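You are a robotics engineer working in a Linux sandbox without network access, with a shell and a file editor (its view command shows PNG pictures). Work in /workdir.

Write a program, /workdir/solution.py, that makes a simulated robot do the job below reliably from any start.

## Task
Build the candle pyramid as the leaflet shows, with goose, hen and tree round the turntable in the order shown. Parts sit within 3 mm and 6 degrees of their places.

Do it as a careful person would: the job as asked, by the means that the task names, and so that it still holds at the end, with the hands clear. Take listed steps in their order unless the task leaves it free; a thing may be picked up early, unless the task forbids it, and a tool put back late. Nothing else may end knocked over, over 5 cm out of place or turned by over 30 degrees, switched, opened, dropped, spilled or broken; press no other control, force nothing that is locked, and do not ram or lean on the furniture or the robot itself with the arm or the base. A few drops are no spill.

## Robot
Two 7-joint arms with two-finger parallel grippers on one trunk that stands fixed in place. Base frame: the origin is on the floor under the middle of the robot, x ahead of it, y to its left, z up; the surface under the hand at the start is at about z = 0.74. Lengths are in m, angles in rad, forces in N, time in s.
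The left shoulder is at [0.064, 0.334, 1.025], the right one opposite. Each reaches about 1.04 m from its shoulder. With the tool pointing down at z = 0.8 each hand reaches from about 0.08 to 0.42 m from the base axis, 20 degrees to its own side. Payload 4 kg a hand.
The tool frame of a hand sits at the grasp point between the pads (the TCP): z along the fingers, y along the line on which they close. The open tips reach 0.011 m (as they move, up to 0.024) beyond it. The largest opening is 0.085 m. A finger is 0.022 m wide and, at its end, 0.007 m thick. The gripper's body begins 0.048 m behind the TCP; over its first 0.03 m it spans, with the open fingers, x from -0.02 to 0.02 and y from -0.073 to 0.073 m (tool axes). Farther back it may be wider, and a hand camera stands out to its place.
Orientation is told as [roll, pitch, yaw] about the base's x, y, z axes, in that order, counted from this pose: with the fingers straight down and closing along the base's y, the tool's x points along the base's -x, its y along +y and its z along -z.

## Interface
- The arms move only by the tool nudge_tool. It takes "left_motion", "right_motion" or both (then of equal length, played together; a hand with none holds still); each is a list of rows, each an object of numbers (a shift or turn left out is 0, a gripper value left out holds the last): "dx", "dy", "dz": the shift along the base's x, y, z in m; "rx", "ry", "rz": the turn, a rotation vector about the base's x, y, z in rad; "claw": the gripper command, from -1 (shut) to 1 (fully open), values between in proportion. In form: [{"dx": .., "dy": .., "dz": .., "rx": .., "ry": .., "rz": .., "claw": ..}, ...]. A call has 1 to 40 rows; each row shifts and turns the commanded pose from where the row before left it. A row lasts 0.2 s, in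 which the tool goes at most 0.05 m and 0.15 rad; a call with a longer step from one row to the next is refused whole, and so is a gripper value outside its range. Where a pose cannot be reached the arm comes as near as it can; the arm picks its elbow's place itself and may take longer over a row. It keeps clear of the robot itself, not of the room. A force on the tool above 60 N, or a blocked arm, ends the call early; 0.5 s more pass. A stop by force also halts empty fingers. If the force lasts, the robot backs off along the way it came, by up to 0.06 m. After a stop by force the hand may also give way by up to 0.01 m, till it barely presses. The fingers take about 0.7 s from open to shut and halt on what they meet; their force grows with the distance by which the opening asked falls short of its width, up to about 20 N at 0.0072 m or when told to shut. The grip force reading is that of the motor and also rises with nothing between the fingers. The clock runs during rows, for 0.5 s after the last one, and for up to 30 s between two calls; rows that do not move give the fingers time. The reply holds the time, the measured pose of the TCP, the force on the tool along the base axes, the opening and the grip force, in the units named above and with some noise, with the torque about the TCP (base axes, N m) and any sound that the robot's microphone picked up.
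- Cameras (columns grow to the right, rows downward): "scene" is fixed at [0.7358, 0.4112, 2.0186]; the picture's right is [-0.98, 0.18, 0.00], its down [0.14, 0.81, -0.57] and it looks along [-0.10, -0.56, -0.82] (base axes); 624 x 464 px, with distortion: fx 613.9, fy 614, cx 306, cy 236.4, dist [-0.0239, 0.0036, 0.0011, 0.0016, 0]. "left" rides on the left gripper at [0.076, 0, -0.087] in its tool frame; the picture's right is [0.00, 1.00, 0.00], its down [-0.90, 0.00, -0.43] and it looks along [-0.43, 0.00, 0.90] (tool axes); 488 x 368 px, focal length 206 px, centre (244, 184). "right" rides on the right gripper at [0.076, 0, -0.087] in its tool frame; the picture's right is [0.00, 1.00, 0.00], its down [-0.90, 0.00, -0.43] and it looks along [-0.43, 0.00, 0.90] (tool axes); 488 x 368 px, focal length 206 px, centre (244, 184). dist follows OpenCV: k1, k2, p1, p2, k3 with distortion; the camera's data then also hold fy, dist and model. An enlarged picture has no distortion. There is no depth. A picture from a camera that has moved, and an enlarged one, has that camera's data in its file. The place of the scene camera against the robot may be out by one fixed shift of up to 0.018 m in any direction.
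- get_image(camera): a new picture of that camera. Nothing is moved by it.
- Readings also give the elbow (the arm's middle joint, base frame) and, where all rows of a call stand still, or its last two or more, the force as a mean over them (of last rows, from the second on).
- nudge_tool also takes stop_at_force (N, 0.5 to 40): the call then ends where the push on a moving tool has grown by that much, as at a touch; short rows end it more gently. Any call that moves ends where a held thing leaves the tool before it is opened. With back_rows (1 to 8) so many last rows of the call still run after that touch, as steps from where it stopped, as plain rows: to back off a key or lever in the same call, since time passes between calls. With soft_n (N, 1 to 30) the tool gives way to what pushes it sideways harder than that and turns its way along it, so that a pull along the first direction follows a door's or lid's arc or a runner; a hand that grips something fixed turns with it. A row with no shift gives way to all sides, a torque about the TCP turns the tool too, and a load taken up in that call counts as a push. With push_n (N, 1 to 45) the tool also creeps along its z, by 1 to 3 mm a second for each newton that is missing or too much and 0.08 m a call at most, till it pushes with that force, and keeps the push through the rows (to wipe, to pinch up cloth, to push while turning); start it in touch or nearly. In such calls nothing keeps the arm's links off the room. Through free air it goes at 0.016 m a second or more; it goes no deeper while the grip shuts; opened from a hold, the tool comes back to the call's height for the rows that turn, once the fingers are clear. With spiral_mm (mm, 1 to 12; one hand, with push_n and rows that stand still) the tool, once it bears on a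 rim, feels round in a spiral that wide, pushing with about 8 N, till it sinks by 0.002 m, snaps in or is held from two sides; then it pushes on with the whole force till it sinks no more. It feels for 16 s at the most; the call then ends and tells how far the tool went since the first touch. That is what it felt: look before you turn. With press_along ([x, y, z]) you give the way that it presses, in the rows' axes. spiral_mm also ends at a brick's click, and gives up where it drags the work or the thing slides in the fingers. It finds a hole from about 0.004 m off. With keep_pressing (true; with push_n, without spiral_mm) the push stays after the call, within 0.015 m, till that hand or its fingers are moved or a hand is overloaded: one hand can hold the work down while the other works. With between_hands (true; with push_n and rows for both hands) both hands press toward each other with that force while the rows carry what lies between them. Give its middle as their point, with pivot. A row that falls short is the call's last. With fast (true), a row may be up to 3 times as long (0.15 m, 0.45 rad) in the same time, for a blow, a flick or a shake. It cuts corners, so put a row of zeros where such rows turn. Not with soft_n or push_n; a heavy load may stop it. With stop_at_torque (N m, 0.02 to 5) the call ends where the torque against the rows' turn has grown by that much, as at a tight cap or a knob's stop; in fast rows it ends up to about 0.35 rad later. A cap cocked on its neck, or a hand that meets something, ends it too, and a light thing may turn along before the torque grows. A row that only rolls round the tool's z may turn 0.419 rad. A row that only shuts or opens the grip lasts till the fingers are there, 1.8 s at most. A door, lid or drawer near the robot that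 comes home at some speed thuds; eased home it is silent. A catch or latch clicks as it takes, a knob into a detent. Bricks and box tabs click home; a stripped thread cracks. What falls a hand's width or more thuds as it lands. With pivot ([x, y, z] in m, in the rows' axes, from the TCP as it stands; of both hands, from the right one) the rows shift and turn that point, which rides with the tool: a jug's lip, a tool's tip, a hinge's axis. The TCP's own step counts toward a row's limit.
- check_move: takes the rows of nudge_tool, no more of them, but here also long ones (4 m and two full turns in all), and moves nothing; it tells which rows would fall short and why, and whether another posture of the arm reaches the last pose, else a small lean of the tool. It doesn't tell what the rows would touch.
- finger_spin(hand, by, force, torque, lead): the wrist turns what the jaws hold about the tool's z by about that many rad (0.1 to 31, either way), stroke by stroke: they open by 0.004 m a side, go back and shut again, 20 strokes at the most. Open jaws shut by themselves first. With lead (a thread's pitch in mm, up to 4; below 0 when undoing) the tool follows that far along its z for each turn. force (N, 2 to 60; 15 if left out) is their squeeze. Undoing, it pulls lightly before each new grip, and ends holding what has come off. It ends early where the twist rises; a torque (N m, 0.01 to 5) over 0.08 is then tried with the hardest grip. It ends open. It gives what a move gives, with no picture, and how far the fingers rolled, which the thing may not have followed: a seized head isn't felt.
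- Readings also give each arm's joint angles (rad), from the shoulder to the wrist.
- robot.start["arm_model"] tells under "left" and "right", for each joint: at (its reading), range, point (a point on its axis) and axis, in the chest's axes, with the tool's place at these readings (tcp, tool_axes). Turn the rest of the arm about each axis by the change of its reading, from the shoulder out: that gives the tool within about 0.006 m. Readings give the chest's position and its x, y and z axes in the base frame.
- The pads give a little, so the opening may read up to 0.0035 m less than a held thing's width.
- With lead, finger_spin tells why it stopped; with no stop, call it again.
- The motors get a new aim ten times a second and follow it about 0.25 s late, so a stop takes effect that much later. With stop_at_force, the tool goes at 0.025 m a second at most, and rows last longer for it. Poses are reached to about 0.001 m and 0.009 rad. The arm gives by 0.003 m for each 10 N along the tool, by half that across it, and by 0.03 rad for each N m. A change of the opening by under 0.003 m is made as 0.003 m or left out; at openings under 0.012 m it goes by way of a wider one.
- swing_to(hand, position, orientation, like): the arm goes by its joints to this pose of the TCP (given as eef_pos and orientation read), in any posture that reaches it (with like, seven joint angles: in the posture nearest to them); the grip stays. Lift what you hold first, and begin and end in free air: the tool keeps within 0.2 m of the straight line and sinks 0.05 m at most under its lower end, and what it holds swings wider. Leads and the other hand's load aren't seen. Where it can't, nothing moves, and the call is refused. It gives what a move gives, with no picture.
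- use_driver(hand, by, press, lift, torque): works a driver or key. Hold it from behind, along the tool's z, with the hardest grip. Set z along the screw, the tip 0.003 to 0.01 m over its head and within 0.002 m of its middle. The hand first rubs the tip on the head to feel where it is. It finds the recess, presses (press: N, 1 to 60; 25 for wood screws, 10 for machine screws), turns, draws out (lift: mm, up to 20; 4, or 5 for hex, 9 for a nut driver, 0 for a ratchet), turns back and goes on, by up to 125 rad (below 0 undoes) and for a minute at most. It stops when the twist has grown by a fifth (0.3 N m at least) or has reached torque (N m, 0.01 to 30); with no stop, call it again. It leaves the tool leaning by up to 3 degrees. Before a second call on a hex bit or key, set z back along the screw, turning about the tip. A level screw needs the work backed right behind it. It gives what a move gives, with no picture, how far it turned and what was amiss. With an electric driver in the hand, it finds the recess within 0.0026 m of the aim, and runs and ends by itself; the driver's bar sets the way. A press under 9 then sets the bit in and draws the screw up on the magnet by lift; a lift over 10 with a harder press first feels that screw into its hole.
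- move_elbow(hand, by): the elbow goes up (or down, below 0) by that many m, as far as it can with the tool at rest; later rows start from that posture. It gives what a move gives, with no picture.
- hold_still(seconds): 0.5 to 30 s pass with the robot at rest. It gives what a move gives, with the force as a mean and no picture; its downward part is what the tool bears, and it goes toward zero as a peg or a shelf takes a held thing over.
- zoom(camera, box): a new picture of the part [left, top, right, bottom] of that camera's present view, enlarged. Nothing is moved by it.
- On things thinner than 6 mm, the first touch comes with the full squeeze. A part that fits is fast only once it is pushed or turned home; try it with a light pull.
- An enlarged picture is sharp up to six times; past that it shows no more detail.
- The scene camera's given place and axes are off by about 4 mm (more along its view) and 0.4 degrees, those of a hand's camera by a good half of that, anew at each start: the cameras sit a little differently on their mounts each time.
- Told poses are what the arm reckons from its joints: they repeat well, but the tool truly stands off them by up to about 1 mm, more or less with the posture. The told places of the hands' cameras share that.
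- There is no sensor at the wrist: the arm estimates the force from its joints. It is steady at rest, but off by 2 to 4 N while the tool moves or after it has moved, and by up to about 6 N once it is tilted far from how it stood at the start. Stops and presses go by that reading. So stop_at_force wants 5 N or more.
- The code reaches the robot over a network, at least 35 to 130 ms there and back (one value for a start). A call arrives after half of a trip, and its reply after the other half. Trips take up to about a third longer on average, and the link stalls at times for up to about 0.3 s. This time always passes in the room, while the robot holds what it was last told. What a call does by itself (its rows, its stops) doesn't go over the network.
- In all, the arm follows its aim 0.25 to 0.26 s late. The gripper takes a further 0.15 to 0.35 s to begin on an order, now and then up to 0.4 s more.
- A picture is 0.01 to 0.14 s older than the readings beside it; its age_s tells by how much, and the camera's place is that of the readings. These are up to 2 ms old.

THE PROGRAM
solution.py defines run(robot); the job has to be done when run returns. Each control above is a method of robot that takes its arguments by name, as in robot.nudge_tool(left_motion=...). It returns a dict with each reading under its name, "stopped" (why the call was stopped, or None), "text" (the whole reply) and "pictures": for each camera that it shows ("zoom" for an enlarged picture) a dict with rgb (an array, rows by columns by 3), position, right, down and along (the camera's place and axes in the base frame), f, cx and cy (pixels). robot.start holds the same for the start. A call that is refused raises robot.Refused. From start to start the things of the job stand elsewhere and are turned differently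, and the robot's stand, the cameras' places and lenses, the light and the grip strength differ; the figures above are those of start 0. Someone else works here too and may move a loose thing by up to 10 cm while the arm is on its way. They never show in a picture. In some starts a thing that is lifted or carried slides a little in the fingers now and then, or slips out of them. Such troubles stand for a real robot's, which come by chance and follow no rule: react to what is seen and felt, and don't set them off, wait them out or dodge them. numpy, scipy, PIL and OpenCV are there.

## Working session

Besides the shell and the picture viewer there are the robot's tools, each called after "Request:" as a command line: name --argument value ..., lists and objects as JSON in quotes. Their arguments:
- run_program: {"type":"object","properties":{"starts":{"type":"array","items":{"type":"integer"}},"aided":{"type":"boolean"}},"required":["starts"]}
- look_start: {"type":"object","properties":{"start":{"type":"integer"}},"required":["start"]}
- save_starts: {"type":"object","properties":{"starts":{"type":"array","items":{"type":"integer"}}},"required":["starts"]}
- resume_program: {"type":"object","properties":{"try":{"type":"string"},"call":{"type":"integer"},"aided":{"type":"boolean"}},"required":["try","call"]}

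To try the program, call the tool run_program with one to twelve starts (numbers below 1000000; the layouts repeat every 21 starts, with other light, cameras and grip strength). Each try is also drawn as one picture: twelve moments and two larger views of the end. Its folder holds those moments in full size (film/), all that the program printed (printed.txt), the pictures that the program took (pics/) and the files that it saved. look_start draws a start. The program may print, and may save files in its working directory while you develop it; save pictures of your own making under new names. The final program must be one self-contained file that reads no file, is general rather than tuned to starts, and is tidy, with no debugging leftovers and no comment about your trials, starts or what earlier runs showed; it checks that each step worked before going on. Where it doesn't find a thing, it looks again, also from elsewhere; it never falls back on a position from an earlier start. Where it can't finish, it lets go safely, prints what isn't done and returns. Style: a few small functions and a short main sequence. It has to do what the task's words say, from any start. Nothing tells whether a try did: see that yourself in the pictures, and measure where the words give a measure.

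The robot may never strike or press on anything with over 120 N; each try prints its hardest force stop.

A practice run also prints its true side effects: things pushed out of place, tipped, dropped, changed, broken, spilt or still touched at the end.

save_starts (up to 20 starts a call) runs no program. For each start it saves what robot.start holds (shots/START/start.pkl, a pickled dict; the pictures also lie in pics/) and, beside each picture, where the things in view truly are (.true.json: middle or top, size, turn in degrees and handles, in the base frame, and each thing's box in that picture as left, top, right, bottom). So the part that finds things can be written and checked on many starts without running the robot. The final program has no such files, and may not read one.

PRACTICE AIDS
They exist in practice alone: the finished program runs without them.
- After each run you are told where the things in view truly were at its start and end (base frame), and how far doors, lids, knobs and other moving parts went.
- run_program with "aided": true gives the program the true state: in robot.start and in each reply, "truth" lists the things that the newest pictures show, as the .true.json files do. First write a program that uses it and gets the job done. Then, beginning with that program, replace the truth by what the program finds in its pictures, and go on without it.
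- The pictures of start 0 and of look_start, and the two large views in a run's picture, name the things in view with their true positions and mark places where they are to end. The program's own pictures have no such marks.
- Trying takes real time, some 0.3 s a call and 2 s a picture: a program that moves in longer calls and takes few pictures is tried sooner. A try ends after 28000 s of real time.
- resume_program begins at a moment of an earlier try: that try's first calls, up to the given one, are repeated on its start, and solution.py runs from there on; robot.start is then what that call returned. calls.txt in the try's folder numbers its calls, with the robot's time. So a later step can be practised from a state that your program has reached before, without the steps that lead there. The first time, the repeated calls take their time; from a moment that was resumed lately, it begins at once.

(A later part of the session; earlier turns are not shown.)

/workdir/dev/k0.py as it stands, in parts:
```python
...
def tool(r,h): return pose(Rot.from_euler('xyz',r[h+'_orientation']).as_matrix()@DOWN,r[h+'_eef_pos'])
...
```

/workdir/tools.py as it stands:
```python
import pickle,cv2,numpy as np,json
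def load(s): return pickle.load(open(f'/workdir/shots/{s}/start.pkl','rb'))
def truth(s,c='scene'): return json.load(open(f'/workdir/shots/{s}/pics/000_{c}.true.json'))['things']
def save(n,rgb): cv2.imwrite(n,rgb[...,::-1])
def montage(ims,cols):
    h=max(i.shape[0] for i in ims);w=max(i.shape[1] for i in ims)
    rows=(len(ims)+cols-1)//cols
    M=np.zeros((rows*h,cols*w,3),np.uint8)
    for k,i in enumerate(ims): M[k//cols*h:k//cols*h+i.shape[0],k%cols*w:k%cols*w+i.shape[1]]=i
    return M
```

View /workdir/tmp/a.png

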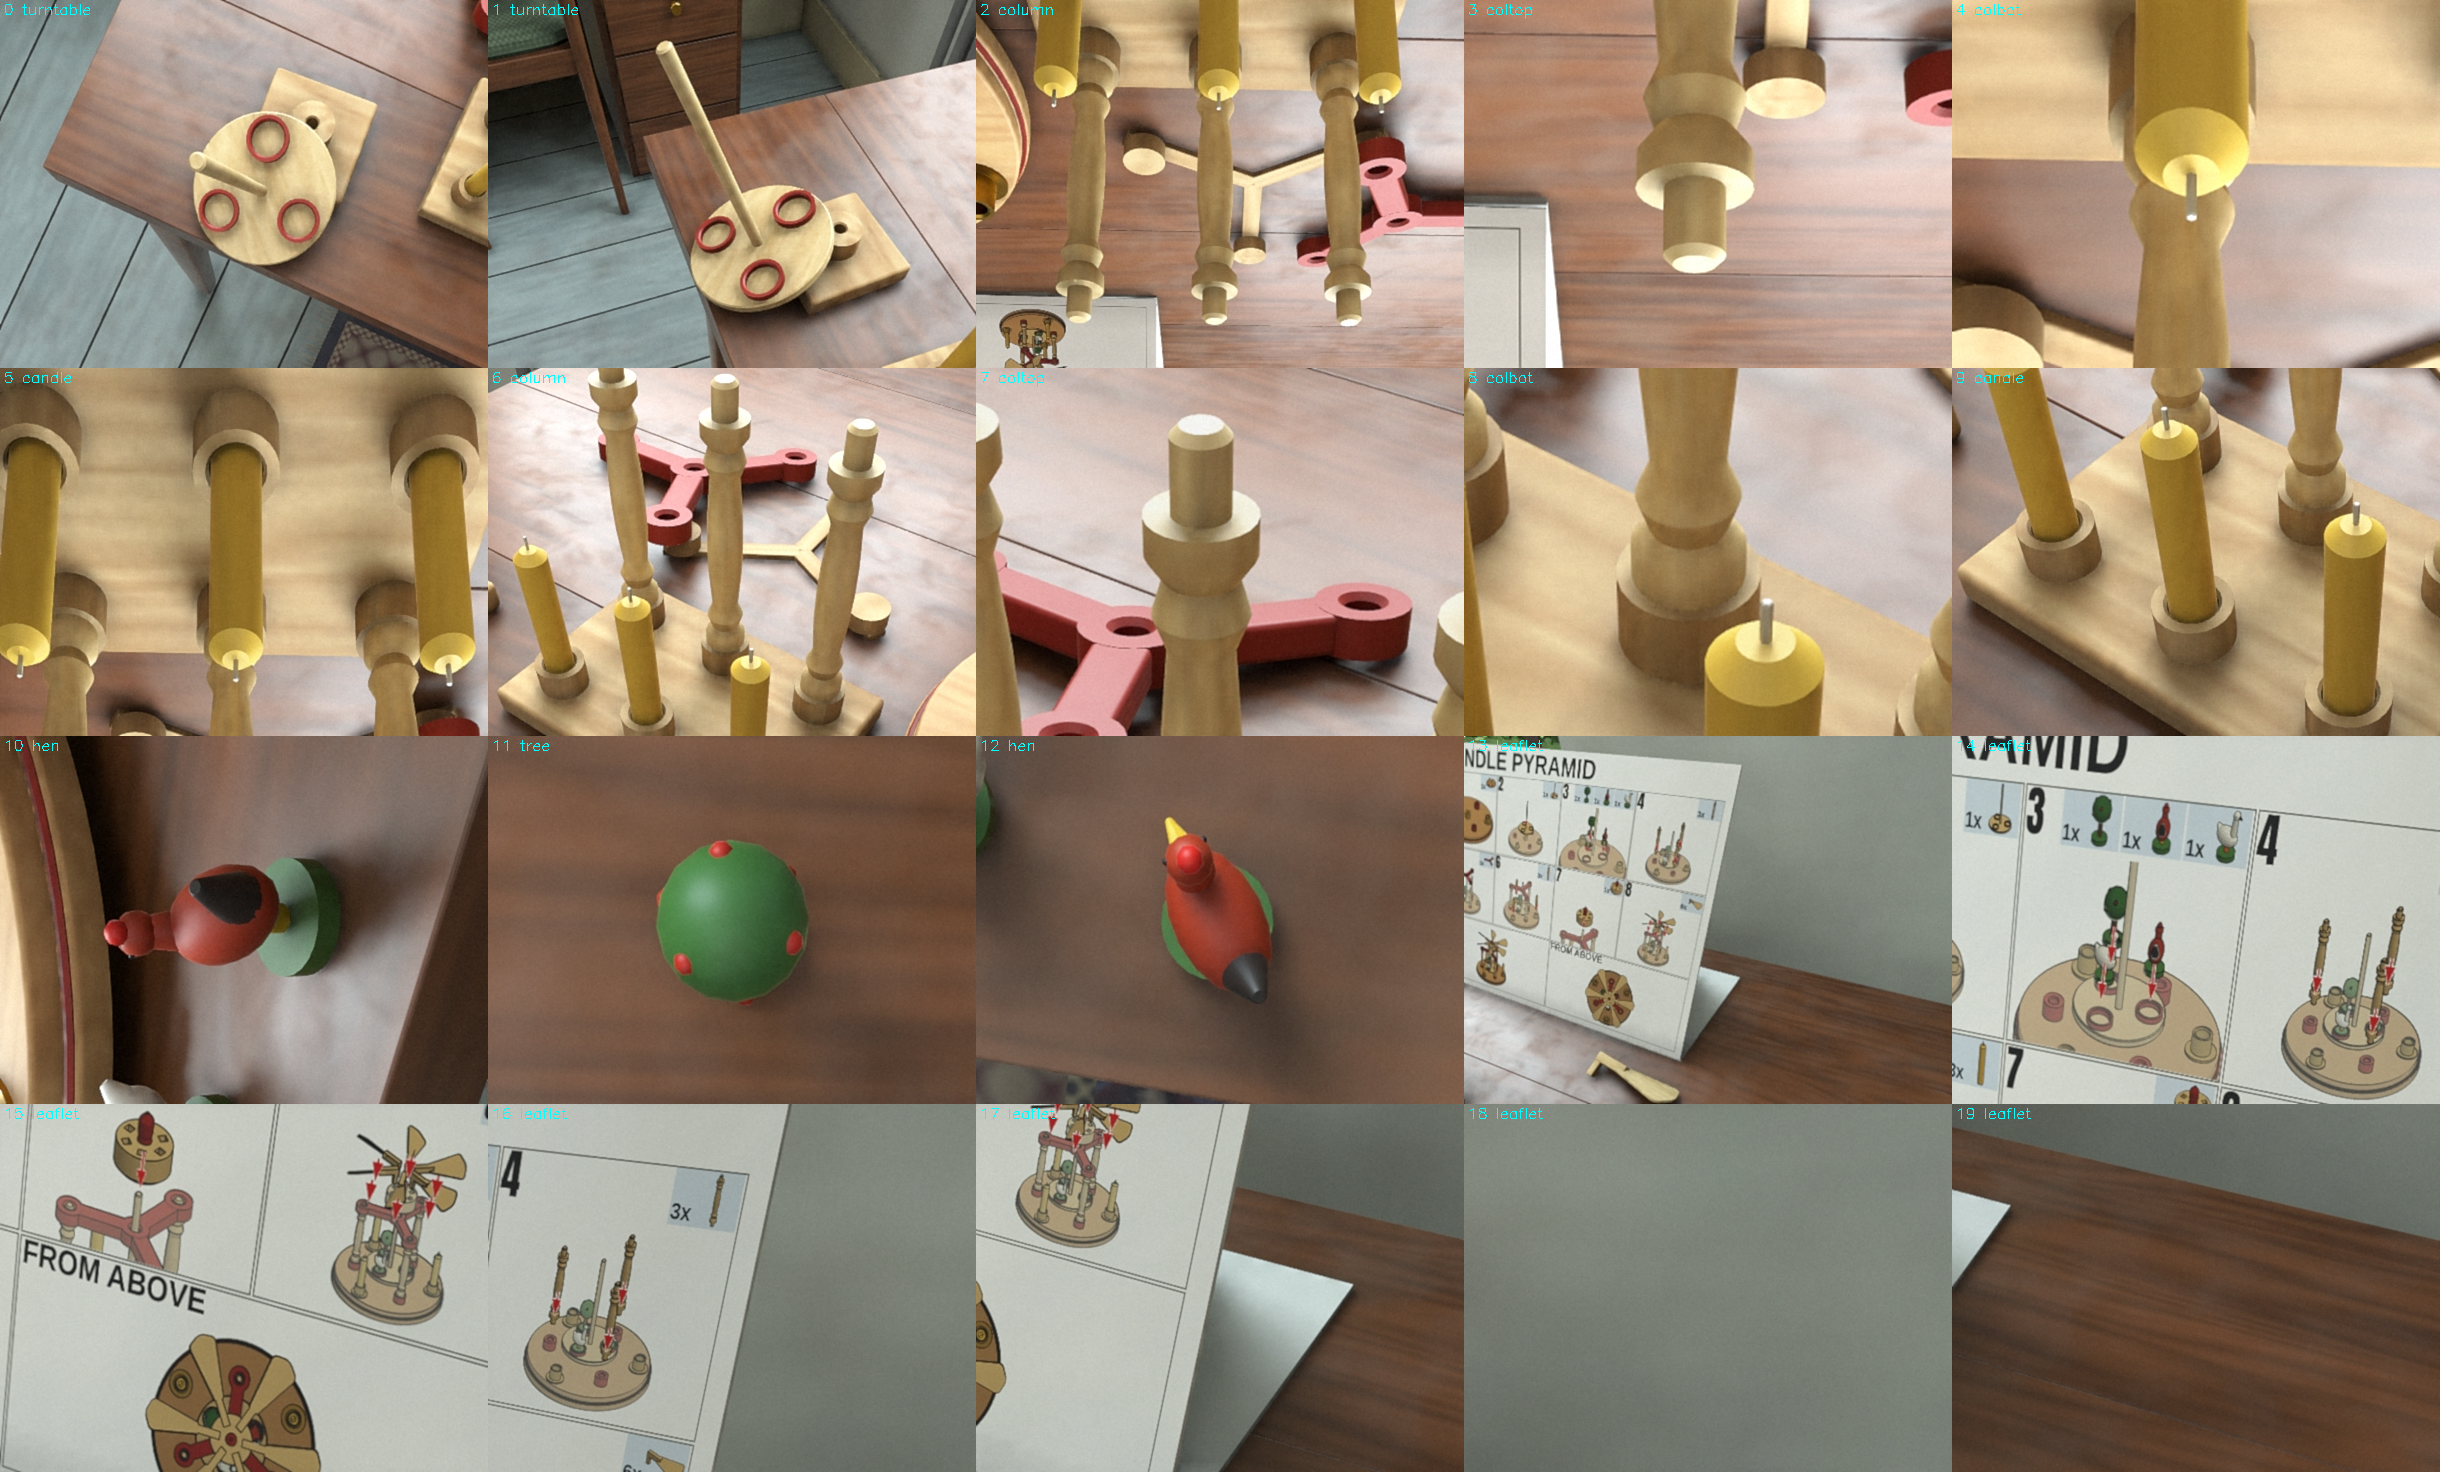

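```bash
mkdir -p /workdir/src && cd /workdir/src && cat > a_math.py <<'E'
import itertools

import cv2
import numpy as np
from scipy.spatial import ConvexHull, cKDTree
from scipy.spatial.transform import Rotation

MM, DEG = 1e-3, np.pi / 180
X, Y, Z = np.eye(3)


# ---------------------------------------------------------------- rigid motions

def norm(v):
    return np.linalg.norm(v, axis=-1)


def unit(v):
    return np.asarray(v, float) / np.maximum(norm(v), 1e-12)[..., None]


def pose(at=(0, 0, 0), turn=(0, 0, 0), axes=None):
    """4 x 4 poses from places and either rotation vectors or axes; takes stacks as well."""
    if axes is None:
        turn = np.array(turn, float)
        axes = Rotation.from_rotvec(turn.reshape(-1, 3)).as_matrix().reshape(turn.shape + (3,))
    T = np.zeros(np.broadcast_shapes(np.shape(at)[:-1], np.shape(axes)[:-2]) + (4, 4))
    T[..., :3, :3], T[..., :3, 3], T[..., 3, 3] = axes, at, 1
    return T


def yawed(angle):
    return pose(turn=np.multiply.outer(angle, Z))


def inv(T):
    back = np.swapaxes(T[..., :3, :3], -1, -2)
    return pose(-(back @ T[..., :3, 3:])[..., 0], axes=back)


def apply(T, points):
    return points @ np.swapaxes(T[..., :3, :3], -1, -2) + T[..., None, :3, 3]


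def gap(A, B):
    """Shift and rotation vector, in base axes, that take pose A to pose B."""
    R = B[..., :3, :3] @ np.swapaxes(A[..., :3, :3], -1, -2)
    turn = Rotation.from_matrix(R.reshape(-1, 3, 3)).as_rotvec().reshape(R.shape[:-1])
    return np.concatenate([B[..., :3, 3] - A[..., :3, 3], turn], -1)


def moved(T, step):
    """Pose T after a shift and a turn about its own origin, both in base axes."""
    return pose(T[..., :3, 3] + step[..., :3], axes=pose(turn=step[..., 3:])[..., :3, :3] @ T[..., :3, :3])


def polar(radius, degrees, z=0):
    a = np.asarray(degrees) * DEG
    return np.stack(np.broadcast_arrays(radius * np.cos(a), radius * np.sin(a), z), -1)


def grid(*axes):
    return np.stack(np.meshgrid(*axes, indexing="ij"), -1).reshape(-1, len(axes)).astype(float)
E
cat > b_solid.py <<'E'


# ---------------------------------------------------------------- solids (drawn in mm, kept in m)

WOOD, RED, GREEN, YELLOW, WHITE, OTHER = range(6)


class Solid:
    """A convex piece with its faces, points along its edges and points on its skin."""

    def __init__(self, corners, colour=WOOD, spacing=2.5):
        hull = ConvexHull(np.asarray(corners, float) * MM)
        points, normals = hull.points, hull.equations[:, :3]
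        self.colour, self.corners = colour, points[hull.vertices]
        self.planes = np.unique(hull.equations.round(7), axis=0)
        self.middle = (points.min(0) + points.max(0)) / 2
        self.radius = norm(points - self.middle).max()
        a, k = np.nonzero(hull.neighbors > np.arange(len(normals))[:, None])
        b = hull.neighbors[a, k]
        bend = (normals[a] * normals[b]).sum(1)
        a, b, k, bend = (v[bend < 0.99999] for v in (a, b, k, bend))
        ends = [points[hull.simplices[a, (k + j) % 3]] for j in (1, 2)]
        self.edges = edge_points(*ends, normals[a], normals[b], bend < np.cos(35 * DEG))
        self.skin = skin_points(points[hull.simplices], normals, spacing * MM)


def edge_points(start, end, left, right, sharp):
    """Rows of place, direction, both face normals, sharpness and length, about every 2 mm."""
    count = np.ceil(norm(end - start) / (2 * MM)).astype(int)
    i = np.repeat(np.arange(len(count)), count)
    along = (np.arange(len(i)) - (np.cumsum(count) - count)[i] + 0.5) / count[i]
    run = (end - start)[i]
    return np.c_[start[i] + run * along[:, None], unit(run), left[i], right[i], sharp[i], norm(run) / count[i]]


def skin_points(triangles, normals, spacing):
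    """Rows of place and normal, spread evenly over the triangles."""
    rng = np.random.default_rng(0)
    area = norm(np.cross(triangles[:, 1] - triangles[:, 0], triangles[:, 2] - triangles[:, 0])) / 2
    i = rng.choice(len(area), int(8 * area.sum() / spacing ** 2) + 8, p=area / area.sum())
    points = (rng.dirichlet([1, 1, 1], len(i))[..., None] * triangles[i]).sum(1)
    keep = np.unique(np.round(points / spacing), axis=0, return_index=True)[1]
    return np.c_[points, normals[i]][keep]


def lathe(profile, colour=WOOD, at=(0, 0, 0), sides=24, spacing=2.5):
    """Convex pieces of a turned shape; the profile lists (radius, height) from the bottom up."""
    pieces, run = [], list(profile[:2])
    for point in list(profile[2:]) + [None]:
        (r0, z0), (r1, z1) = run[-2:]
        if point is None or (r1 - r0) * (point[1] - z1) < (z1 - z0) * (point[0] - r1) - 1e-9:
            if run[-1][1] > run[0][1]:
                rings = [polar(r, np.arange(sides) * 360 / sides, z) for r, z in run]
                pieces.append(Solid(np.vstack(rings) + at, colour, spacing))
            run = run[-1:]
        run.append(point)
    return pieces


def block(xs, ys, zs, colour=WOOD, bevel=0.0, place=np.eye(4), spacing=2.5):
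    """A box between these bounds, its edges rounded by bevel."""
    low, high = np.array([xs, ys, zs], float).T
    signs = grid(*[(-1, 1)] * 3)
    rounding = unit(np.r_[np.eye(3), list(itertools.permutations([0, 1, 3 ** 0.5]))]) * bevel
    corners = (low + high) / 2 + signs[:, None] * ((high - low) / 2 - bevel + rounding)
    return [Solid(apply(place, corners.reshape(-1, 3)), colour, spacing)]


def egg(middle, radii, colour, pitch=0):
    ball = np.vstack([polar(np.cos(a), np.arange(0, 360, 22.5), np.sin(a)) for a in np.arange(-90, 91, 22.5) * DEG])
    return [Solid(apply(pose(middle, Y * pitch * DEG), ball * radii), colour)]


def taper(start, end, radii, colour):
    way = unit(np.subtract(end, start))
    across = np.array([Y, np.cross(way, Y), way])
    rings = [polar(r, np.arange(0, 360, 30)) @ across + at for r, at in zip(radii, (start, end))]
    return [Solid(np.vstack(rings), colour)]


def rim(corners, facing=1):
    """The edge of a hole in a face that looks up (or down)."""
    start = np.asarray(corners, float) * MM
    normals = np.tile(facing * Z, (len(start), 1))
    return edge_points(start, np.roll(start, 1, 0), normals, normals, np.ones(len(start)))


def round_rim(radius, z, at=(0, 0, 0), facing=1):
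    return rim(polar(radius, np.arange(0, 360, 15), z) + at, facing)


class Shape:
    """Convex solids and hole rims that make one rigid thing."""

    def __init__(self, solids, rims=()):
        self.solids = solids
        self.corners = np.vstack([s.corners for s in solids])
        self.middle = (self.corners.min(0) + self.corners.max(0)) / 2
        self.radius = norm(self.corners - self.middle).max()
        edges = np.vstack([s.edges for s in solids] + list(rims))
        self.edges = edges[~self.contains(edges[:, :3])]
        skin = np.vstack([np.c_[s.skin, np.full(len(s.skin), s.colour)] for s in solids])
        self.skin = skin[~self.contains(skin[:, :3] + 0.2 * MM * skin[:, 3:6])]

    def contains(self, points):
        inside = np.zeros(len(points), bool)
        for s in self.solids:
            near = np.nonzero(norm(points - s.middle) < s.radius)[0]
            inside[near] |= (points[near] @ s.planes[:, :3].T + s.planes[:, 3]).max(1) < -0.05 * MM
        return inside

    def hides(self, points, eye):
        """Which points, given like the eye in the shape's own frame, lie behind it."""
        hidden = np.zeros(len(points), bool)
        reach, rays = norm(points - eye), unit(points - eye)
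        for s in self.solids:
            nearest = eye + rays * np.clip(rays @ (s.middle - eye), 0, reach)[:, None]
            i = np.nonzero((norm(nearest - s.middle) < s.radius) & ~hidden)[0]
            if len(i):
                slope = rays[i] @ s.planes[:, :3].T + 1e-12
                cut = -(s.planes[:, :3] @ eye + s.planes[:, 3] + 0.1 * MM) / slope
                enter = np.where(slope < 0, cut, 0).max(1)
                hidden[i] = np.maximum(enter, 0) < np.minimum(np.where(slope > 0, cut, 9).min(1), reach[i])
        return hidden
E
cat > ../dev/m0.py <<'E'
import sys,pickle,glob
sys.path.insert(0,'/workdir')
from tools import *
exec(open('/workdir/src/a_math.py').read()+open('/workdir/src/b_solid.py').read())
np.set_printoptions(precision=4,suppress=True,linewidth=170)
def shots(n): return pickle.load(open(glob.glob(f'/workdir/runs/{n:03d}_*')[0]+'/shots.pkl','rb'))
def cam(p):
    R=np.array([p['right'],p['down'],p['along']]).T
    return pose(p['position'],axes=Rotation.from_matrix(R).as_matrix())
def ray(p,u,v):
    C=cam(p);return C[:3,3],unit(C[:3,:3]@[(u-p['cx'])/p['f'],(v-p['cy'])/p['f'],1])
def onz(p,u,v,z):
    o,d=ray(p,u,v);return o+d*(z-o[2])/d[2]
def tri(*obs):
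    A=0;b=0
    for p,u,v in obs:
        o,d=ray(p,u,v);M=np.eye(3)-np.outer(d,d);A=A+M;b=b+M@o
    return np.linalg.solve(A,b)
E
cd /workdir && python3 - <<'E'
exec(open('dev/m0.py').read())
S=shots(4)
o=[(0,0),(488,0),(0,368),(488,368)]
def T(*l): return tri(*[(S[k],u-o[k][0],v-o[k][1]) for k,u,v in l])
c=T((0,244,179),(1,732,197),(2,242,565),(3,731,564));print('centre',c)
for l in [((0,199,67),(1,680,100),(2,142,566)),((0,346,193),(1,830,204),(2,287,617),(3,753,625)),((0,186,260),(1,681,249)),((0,336,50),(1,834,91),(2,370,560)),((0,108,160),(1,596,183),(2,193,637))]:
    p=T(*l);print(p,np.linalg.norm((p-c)[:2]),np.degrees(np.arctan2(*(p-c)[[1,0]])))
S=shots(5)
print('hub')
a=tri((S[0],244,172),(S[1],825-488,159));print(a)
for u,v in [(266,30),(302,43),(289,90),(249,77),(318,124),(358,117),(365,163),(326,168),(100,153),(389,153)]:
    p=onz(S[0],u,v,.770);print(p-a,np.linalg.norm((p-a)[:2]))
print('vane in rack')
for n,l in dict(bar_end=((2,1175-976,329),(4,78,549-368)),).items(): print(n,tri(*[(S[k],u,v) for k,u,v in l]))
print('vane2')
for u,v in [(563,478),(569,471),(695,495),(690,521),(565,513),(568,565),(587,567),(593,562),(589,517),(664,487),(657,527),(857,488),(873,495),(887,545),(860,598),(845,601)]:
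    print(u,v,onz(S[5],u-488,v-368,.752))
E
```

```text
centre [ 0.6269 -0.4173  0.7786]
[ 0.571  -0.4514  0.8351] 0.06549460135470841 -148.5458170202381
[ 0.6214 -0.3735  0.8336] 0.04410634353362785 97.19551741243374
[ 0.6767 -0.4697  0.7791] 0.0723358358186191 -46.47464001493361
[ 0.5602 -0.3506  0.7804] 0.09432847899964356 135.0034869378131
[ 0.5874 -0.473   0.8653] 0.06835336416902403 -125.31719688797106
hub
[ 0.3909 -0.3706  0.7941]
[-0.0242  0.0072 -0.0241] 0.025207224644765817
[-0.021   0.0141 -0.0241] 0.025289810195872727
[-0.0128  0.0106 -0.0241] 0.016666472847603
[-0.0162  0.0028 -0.0241] 0.016433271725469642
[-0.0057  0.016  -0.0241] 0.016983317733336924
[-0.0061  0.0243 -0.0241] 0.025064305622479275
[ 0.003   0.0252 -0.0241] 0.025361917524292073
[ 0.003   0.0169 -0.0241] 0.01718876271297813
[-0.0057 -0.0301 -0.0241] 0.03058754551428978
[ 0.0017  0.0303 -0.0241] 0.030363223721921
vane in rack
bar_end [ 0.4542 -0.4882  0.7906]
vane2
563 478 [ 0.6061 -0.6551  0.752 ]
569 471 [ 0.6066 -0.6581  0.752 ]
695 495 [ 0.5758 -0.6881  0.752 ]
690 521 [ 0.5702 -0.6817  0.752 ]
565 513 [ 0.5974 -0.6485  0.752 ]
568 565 [ 0.5839 -0.6383  0.752 ]
587 567 [ 0.5795 -0.6433  0.752 ]
593 562 [ 0.5795 -0.6461  0.752 ]
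589 517 [ 0.5916 -0.6543  0.752 ]
664 487 [ 0.5839 -0.681   0.752 ]
657 527 [ 0.5753 -0.6713  0.752 ]
857 488 [ 0.5452 -0.734   0.752 ]
873 495 [ 0.5402 -0.7373  0.752 ]
887 545 [ 0.5237 -0.7328  0.752 ]
860 598 [ 0.5141 -0.7156  0.752 ]
845 601 [ 0.5164 -0.7107  0.752 ]
```

```bash
cd /workdir && ls src dev
cat > src/d_view.py <<'E'


# ---------------------------------------------------------------- pictures

class Camera:
    """A camera with the correction to its told pose, as far as that is known."""

    def __init__(self, name, shift, turn):
        self.name, self.fix = name, np.eye(4)
        self.spread = np.repeat([shift, turn], 3)


class View:
    """One picture, with its camera's pose and the robot's own parts that stand in it."""

    def __init__(self, picture, camera, screens=()):
        self.rgb, self.camera, self.screens = picture["rgb"], camera, list(screens)
        axes = np.array([picture[k] for k in ("right", "down", "along")]).T
        self.told = pose(picture["position"], axes=Rotation.from_matrix(axes).as_matrix())
        self.f, self.centre = picture["f"], np.array([picture["cx"], picture["cy"]]) - PIXEL_ORIGIN
        self.size = np.array(self.rgb.shape[1::-1])
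        self.slip, self.cache = np.eye(4), {}

    @property
    def T(self):
        return self.slip @ self.told @ self.camera.fix

    def project(self, points):
        T = self.T
        local = (points - T[:3, 3]) @ T[:3, :3]
        depth = np.maximum(local[..., 2], 1e-3)
        return local[..., :2] / depth[..., None] * self.f + self.centre, depth

    def shows(self, pixels, border=2):
        return ((pixels > border) & (pixels < self.size - 1 - border)).all(-1)

    def smooth(self, sigma):
        """Log colour, blurred by about sigma pixels."""
        level = max(0, round(2 * np.log2(sigma / 0.8)))
        if level not in self.cache:
            image = cv2.GaussianBlur(self.rgb.astype(np.float32), (0, 0), 0.8 * 2 ** (level / 2))
            self.cache[level] = np.log(image + 90)
        return self.cache[level]


def sample(image, pixels):
    flat = np.asarray(pixels, np.float32).reshape(-1, 2)
    padded = np.zeros(((len(flat) + 511) // 512 * 512, 2), np.float32)
    padded[:len(flat)] = flat
    values = cv2.remap(image, padded.reshape(-1, 512, 2), None, cv2.INTER_LINEAR, borderMode=cv2.BORDER_REPLICATE)
    return values.reshape((-1,) + image.shape[2:])[:len(flat)].reshape(pixels.shape[:-1] + image.shape[2:])


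def unhidden(view, points, things):
    """Which points the picture shows, with these things and the robot's parts in the way."""
    seen = view.shows(view.project(points)[0], 3)
    eye = view.T[:3, 3]
    for shape, T in [(t.shape, t.T) for t in things] + view.screens:
        i = np.nonzero(seen)[0]
        back = inv(T)
        local, origin = apply(back, points[i]), apply(back, eye[None])[0]
        rays = unit(local - origin)
        nearest = origin + rays * np.clip(rays @ (shape.middle - origin), 0, norm(local - origin))[:, None]
        near = norm(nearest - shape.middle) < shape.radius
        if near.any():
            seen[i[near]] = ~shape.hides(local[near], origin)
    return seen


def contour(thing, view, others=(), count=300):
    """Visible points and directions of a thing's outline and sharp edges, in its own frame."""
    edges = thing.shape.edges
    to_eye = unit(apply(inv(thing.T), view.T[None, :3, 3]) - edges[:, :3])
    left, right = (edges[:, 6:9] * to_eye).sum(1), (edges[:, 9:12] * to_eye).sum(1)
    edges = edges[((left > 0) != (right > 0)) | ((edges[:, 12] > 0) & (np.maximum(left, right) > 0.1))]
    edges = edges[view.shows(view.project(apply(thing.T, edges[:, :3]))[0], 3)]
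    if len(edges):
        length = np.cumsum(edges[:, 13])
        edges = edges[np.unique(np.searchsorted(length, np.linspace(0, length[-1], 2 * count, endpoint=False)))]
        edges = edges[unhidden(view, apply(thing.T, edges[:, :3]), [thing] + [t for t in others if t is not thing])]
    return edges[:, :6]


def edge_normals(view, points, directions):
    """Pixels of edge points, the edges' normals in the picture and the pixels' change per metre."""
    pixels, depth = view.project(points)
    run = unit(view.project(points + MM * directions)[0] - pixels)
    normals = np.stack([-run[..., 1], run[..., 0]], -1)
    lean = -(normals * (pixels - view.centre)).sum(-1, keepdims=True)
    return pixels, normals, np.concatenate([normals * view.f, lean], -1) / depth[..., None] @ view.T[:3, :3].T


def find_edges(view, pixels, normals, reach):
    """Offsets and strengths of the three best colour edges within reach pixels along each normal."""
    step = max(0.7, reach / 12)
    offsets = np.arange(-14, 15) * step
    run = normals[:, ::-1] * [1, -1]
    line = pixels[:, None] + offsets[:, None] * normals[:, None]
    profile = sum(sample(view.smooth(step), line + k * step * run[:, None]) for k in (-3, -1.5, 0, 1.5, 3)) / 5
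    change = profile[:, 2:] - profile[:, :-2]
    slope = np.hypot(change.mean(2), 2 * change.std(2))
    before, here, after = slope[:, :-2], slope[:, 1:-1], slope[:, 2:]
    peaks = np.where((here >= before) & (here > after) & (here > EDGE_FLOOR), here, 0)
    where = offsets[2:-2] + step * (before - after) / (2 * np.minimum(before - 2 * here + after, -1e-9))
    best = np.argsort(-peaks / (1 + (offsets[2:-2] / reach) ** 2), 1)[:, :3]
    return np.take_along_axis(where, best, 1), np.take_along_axis(peaks, best, 1)
E
cat > src/e_fit.py <<'E'


# ---------------------------------------------------------------- fitting shapes to pictures

class Thing:
    """A thing in the room and what is believed of its pose."""

    def __init__(self, kind, T):
        self.kind, self.shape, self.T = kind, SHAPES[kind], np.array(T)
        self.built, self.match = False, 0.0


def twist_rows(points, pull, origin):
    return np.c_[pull, np.cross(points - origin, pull)]


def fit(things, views, spreads, others=(), reach=4 * MM, calibrate=False):
    """Move the things till their edges lie on the pictures' edges, and return the poses' standard errors.

    A spread tells how far a pose may be out (three shifts, three turns, base axes). Where several
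    views are given each may slip a little, and with calibrate their cameras are corrected too.
    """
    cameras = list(dict.fromkeys(v.camera for v in views)) if calibrate else []
    slipping = views if len(views) > 1 else []
    items = list(things) + cameras + slipping
    column = {id(item): slice(6 * k, 6 * k + 6) for k, item in enumerate(items)}
    prior = np.concatenate(list(spreads) + [c.spread for c in cameras] + [VIEW_SLIP] * len(slipping)) ** -2.0
    total, information = np.zeros(len(prior)), np.diag(prior)
    for view in views:
        view.slip = np.eye(4)
    for stage in np.geomspace(reach, 0.7 * MM, 2 + max(1, int(2 * np.log2(reach / MM)))):
        rows, offsets, strengths, scales = [], [], [], []
        for thing, view in itertools.product(things, views):
            edges = contour(thing, view, list(things) + list(others), 150 if stage > 1.5 * MM else 300)
            if len(edges) < 5:
                continue
            points = apply(thing.T, edges[:, :3])
            pixels, normals, pull = edge_normals(view, points, edges[:, 3:] @ thing.T[:3, :3].T)
            span = max(3.0, stage * np.median(norm(pull)))
            J, eye = np.zeros((len(points), len(prior))), view.T
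            J[:, column[id(thing)]] = twist_rows(points, pull, thing.T[:3, 3])
            if slipping:
                J[:, column[id(view)]] = -twist_rows(points, pull, eye[:3, 3])
            if calibrate:
                J[:, column[id(view.camera)]] = -twist_rows(points, pull, eye[:3, 3]) @ np.kron(np.eye(2), eye[:3, :3])
            offset, strength = find_edges(view, pixels, normals, span)
            rows.append(J), offsets.append(offset), strengths.append(strength), scales.append(np.full(len(J), span))
        if not rows:
            break
        J, offsets, strengths, scales = map(np.concatenate, (rows, offsets, strengths, scales))
        step, information = robust_step(J, offsets, strengths, scales, prior, total)
        total += step
        for thing in things:
            thing.T = moved(thing.T, step[column[id(thing)]])
        for view in slipping:
            view.slip = moved(view.T, step[column[id(view)]]) @ inv(view.T) @ view.slip
        for camera in cameras:
            camera.fix = camera.fix @ moved(np.eye(4), step[column[id(camera)]])
    for thing in things:
        thing.match = match(thing, views, list(things) + list(others))
    for view in views:
        view.slip = np.eye(4)
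    return np.sqrt(np.diag(np.linalg.inv(information)))[:6 * len(things)].reshape(-1, 6)


def robust_step(J, offsets, strengths, scales, prior, total):
    """Least squares in which each point follows its likeliest edge and strays count for little."""
    step = np.zeros(len(prior))
    trust = strengths / (strengths + 3 * EDGE_FLOOR)
    for width in (0.6, 0.5, 0.4, 0.3, 0.25, 0.2):
        errors = (offsets - (J @ step)[:, None]) / (width * scales[:, None])
        weights = trust / (1 + errors ** 2) ** 2
        pick = np.arange(len(J)), weights.argmax(1)
        weight = weights[pick] / (2 * width * scales) ** 2
        information = (J.T * weight) @ J + np.diag(prior)
        step = np.linalg.solve(information, J.T @ (weight * offsets[pick]) - prior * total)
    return step, information


def match(thing, views, others=()):
    """The share of a thing's visible edges that the pictures bear out."""
    hits = [np.zeros(12, bool)]
    for view in views:
        edges = contour(thing, view, others)
        if len(edges):
            pixels, normals, pull = edge_normals(view, apply(thing.T, edges[:, :3]), edges[:, 3:] @ thing.T[:3, :3].T)
            slack = max(1.0, 0.35 * MM * np.median(norm(pull)))
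            offsets, strengths = find_edges(view, pixels, normals, 3 * slack)
            hits.append(((abs(offsets) < slack) & (strengths > 1.5 * EDGE_FLOOR)).any(1))
    return np.concatenate(hits).mean()
E
cat > dev/m1.py <<'E'
exec(open('/workdir/dev/m0.py').read())
PIXEL_ORIGIN=0.5;EDGE_FLOOR=0.012;VIEW_SLIP=np.repeat([0.4*MM,0.03*DEG],3)
exec(open('/workdir/src/d_view.py').read()+open('/workdir/src/e_fit.py').read())
SHAPES={}
def draw(view,things,scale=1,others=()):
    im=cv2.resize(view.rgb,None,fx=scale,fy=scale,interpolation=cv2.INTER_CUBIC)
    for t in things:
        e=contour(t,view,list(things)+list(others),600)
        if not len(e): continue
        px,n,_=edge_normals(view,apply(t.T,e[:,:3]),e[:,3:]@t.T[:3,:3].T)
        off,st=find_edges(view,px,n,4)
        ok=((abs(off)<1)&(st>0)).any(1)
        for p,o in zip(px,ok): cv2.circle(im,tuple(np.round(((p+.5)*scale-.5)*16).astype(int)),14,(0,255,255) if o else (0,0,255),-1,cv2.LINE_AA,4)
    return im
def mk(shape,T):
    SHAPES['x']=shape;return Thing('x',T)
FREE=np.repeat([.02,.3],3);UP=np.array([.02,.02,.003,.005,.005,.5]);FLAT=np.array([.02,.02,1e-5,1e-4,1e-4,.5])
def tune(make,P,groups,names,rounds=4,reach=2*MM):
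    """groups: [(poses list,views,spread)]; joint Gauss-Newton on shape parameters (by edge displacement)"""
    P=dict(P)
    for it in range(rounds):
        sh=make(**P);H=0;g=0;ms=[]
        var=[make(**{**P,n:P[n]+.1}) for n in names]
        for Ts,views,sp in groups:
            th=[mk(sh,T) for T in Ts];fit(th,views,[sp]*len(th),reach=reach if it else 2*reach);Ts[:]=[t.T for t in th];ms+=[round(t.match,2) for t in th]
            for t in th:
                A=[];b=[];w=[]
                for k,v in enumerate(views):
                    e=contour(t,v,th,600)
                    if len(e)<10: continue
                    Xw=apply(t.T,e[:,:3]);px,n,pull=edge_normals(v,Xw,e[:,3:]@t.T[:3,:3].T)
                    span=max(4,reach/(1+it*.5)*np.median(norm(pull)))
                    off,st=find_edges(v,px,n,span)
                    J=np.zeros((len(e),len(names)+6+6*len(views)))
                    for j,s in enumerate(var):
                        _,i=cKDTree(np.c_[s.edges[:,:3],.003*abs(s.edges[:,3:6])]).query(np.c_[e[:,:3],.003*abs(e[:,3:6])])
                        d=s.edges[i,:3]-e[:,:3];d-=e[:,3:6]*(d*e[:,3:6]).sum(1)[:,None]
                        d[norm(d)>.4*MM]=0
                        J[:,j]=(d@t.T[:3,:3].T*pull).sum(1)/.1
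                    J[:,len(names):len(names)+6]=twist_rows(Xw,pull,t.T[:3,3])
                    J[:,len(names)+6+6*k:][:,:6]=-twist_rows(Xw,pull,v.T[:3,3])
                    A.append(J);b.append((off,st,np.full(len(e),span)))
                J=np.vstack(A);off,st,sc=map(np.concatenate,zip(*b))
                prior=np.r_[np.full(len(names),1.),sp,np.tile(VIEW_SLIP,len(views))]**-2.
                step,info=robust_step(J,off,st,sc,prior,0*prior)
                n=len(names);Hs=np.linalg.inv(np.linalg.inv(info)[:n,:n]);H=H+Hs;g=g+Hs@step[:n]
        d=np.linalg.solve(H,g)
        for n,x in zip(names,d): P[n]+=x
        print(ms,{n:round(float(P[n]),2) for n in names})
    print('sd',np.sqrt(np.diag(np.linalg.inv(H))))
    return P
def sheet(pairs,cols=3,scale=1.3,name='/workdir/tmp/a.png'):
    save(name,montage([draw(v,t,scale) for v,t in pairs],cols))
E
cat > dev/t1.py <<'E'
exec(open('/workdir/dev/m1.py').read())
R9=Camera('right',3*MM,.4*DEG)
V4=[View(p,R9) for p in shots(4)];V5=[View(p,R9) for p in shots(5)]
def base(R=116,h=24,rs=75,r1=12,z1=40,hs=6.5,rc=97,r2=10.5,z2=46,hc=8.5,rf=17,zf=26,rb=13,zb=42,hb=5):
    s=lathe([(R+2,0),(R+2,10),(R,h-2),(R-.3,h-1),(R-1,h-.3),(R-2,h)],sides=64,spacing=4);r=[]
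    for a in (90,210,330):
        s+=lathe([(r1,h),(r1,z1)],RED,polar(rs,a));r+=[round_rim(hs,z1,polar(rs,a))]
        s+=lathe([(rf,h),(rf,zf),(r2,zf),(r2,z2)],OTHER,polar(rc,a+180));r+=[round_rim(hc,z2,polar(rc,a+180))]
    s+=lathe([(rb,h),(rb,zb)],OTHER);r+=[round_rim(hb,zb)]
    return Shape(s,r)
import inspect,time
def defaults(f): return {k:v.default for k,v in inspect.signature(f).parameters.items()}
if __name__=='__main__':
    t0=time.time();b=mk(base(),pose((.629,-.416,.74),Z*-135*DEG));print(time.time()-t0)
    t0=time.time();fit([b],V4,[FLAT],reach=8*MM);print(b.T,b.match,time.time()-t0)
    Ts=[b.T];P=defaults(base)
    P=tune(base,P,[(Ts,V4,UP)],list(P))
    b=mk(base(**P),Ts[0]);print(fit([b],V4,[UP],calibrate=True),b.T,b.match,gap(np.eye(4),R9.fix))
    P=tune(base,P,[(Ts,V4,UP)],list(P))
    b=mk(base(**P),Ts[0]);print(fit([b],V4,[UP],calibrate=True),b.T,b.match,gap(np.eye(4),R9.fix))
    sheet([(v,[b]) for v in V4],2,1.6)
E
python3 dev/t1.py
```

```text
dev:
__pycache__
explore1.py
k0.py
m0.py
show.py

src:
a_math.py
b_solid.py
0.24039411544799805
[[-0.7145  0.6996 -0.      0.6264]
 [-0.6996 -0.7145  0.     -0.417 ]
 [-0.      0.      1.      0.74  ]
 [ 0.      0.      0.      1.    ]] 0.5258358662613982 0.31739139556884766
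[np.float64(0.54)] {'R': 116.45, 'h': 25.35, 'rs': 75.45, 'r1': 12.01, 'z1': 39.5, 'hs': 5.62, 'rc': 96.16, 'r2': 10.29, 'z2': 45.43, 'hc': 8.7, 'rf': 17.28, 'zf': 26.17, 'rb': 13.08, 'zb': 41.68, 'hb': 5.16}
[np.float64(0.78)] {'R': 116.37, 'h': 25.68, 'rs': 75.54, 'r1': 12.09, 'z1': 39.41, 'hs': 5.42, 'rc': 95.95, 'r2': 10.25, 'z2': 45.22, 'hc': 8.74, 'rf': 17.41, 'zf': 26.17, 'rb': 13.14, 'zb': 41.74, 'hb': 5.13}
[np.float64(0.7)] {'R': 116.41, 'h': 25.89, 'rs': 75.63, 'r1': 12.14, 'z1': 39.5, 'hs': 5.28, 'rc': 96.06, 'r2': 10.42, 'z2': 44.9, 'hc': 8.62, 'rf': 17.5, 'zf': 26.32, 'rb': 13.16, 'zb': 41.81, 'hb': 5.18}
[np.float64(0.7)] {'R': 116.46, 'h': 26.08, 'rs': 75.68, 'r1': 12.16, 'z1': 39.65, 'hs': 5.24, 'rc': 96.12, 'r2': 10.79, 'z2': 44.45, 'hc': 8.52, 'rf': 17.53, 'zf': 26.52, 'rb': 13.18, 'zb': 41.97, 'hb': 5.17}
sd [0.2169 0.4367 0.1512 0.0619 0.4358 0.1462 0.1771 0.075  0.44   0.0914 0.067  0.4436 0.1096 0.4593 0.2464]
[[0.0004 0.0004 0.0008 0.0013 0.0014 0.0036]] [[-0.7123  0.7019 -0.0007  0.629 ]
 [-0.7019 -0.7123  0.0013 -0.4164]
 [ 0.0005  0.0014  1.      0.7431]
 [ 0.      0.      0.      1.    ]] 0.8890799656061908 [ 0.0014  0.0048 -0.003  -0.0022 -0.0007 -0.001 ]
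[np.float64(0.89)] {'R': 116.34, 'h': 26.19, 'rs': 75.59, 'r1': 12.16, 'z1': 39.7, 'hs': 5.32, 'rc': 96.02, 'r2': 10.96, 'z2': 44.3, 'hc': 8.55, 'rf': 17.5, 'zf': 26.8, 'rb': 13.13, 'zb': 42.06, 'hb': 5.26}
[np.float64(0.9)] {'R': 116.33, 'h': 26.26, 'rs': 75.58, 'r1': 12.17, 'z1': 39.77, 'hs': 5.31, 'rc': 96.0, 'r2': 10.96, 'z2': 44.35, 'hc': 8.56, 'rf': 17.49, 'zf': 26.91, 'rb': 13.14, 'zb': 42.13, 'hb': 5.3}
[np.float64(0.9)] {'R': 116.32, 'h': 26.33, 'rs': 75.58, 'r1': 12.16, 'z1': 39.84, 'hs': 5.33, 'rc': 96.0, 'r2': 10.96, 'z2': 44.44, 'hc': 8.55, 'rf': 17.49, 'zf': 27.01, 'rb': 13.14, 'zb': 42.17, 'hb': 5.34}
[np.float64(0.9)] {'R': 116.32, 'h': 26.4, 'rs': 75.58, 'r1': 12.17, 'z1': 39.91, 'hs': 5.31, 'rc': 96.0, 'r2': 10.96, 'z2': 44.49, 'hc': 8.54, 'rf': 17.48, 'zf': 27.13, 'rb': 13.13, 'zb': 42.25, 'hb': 5.31}
sd [0.2127 0.4431 0.1461 0.0543 0.4402 0.1273 0.1737 0.0643 0.442  0.0861 0.0604 0.4507 0.0947 0.4649 0.2347]
[[0.0004 0.0004 0.0008 0.0013 0.0014 0.0036]] [[-0.7125  0.7017 -0.0005  0.629 ]
 [-0.7017 -0.7125  0.0017 -0.4164]
 [ 0.0009  0.0016  1.      0.7437]
 [ 0.      0.      0.      1.    ]] 0.9052948773138183 [ 0.0016  0.0055 -0.0032 -0.0019 -0.0012 -0.0011]
```

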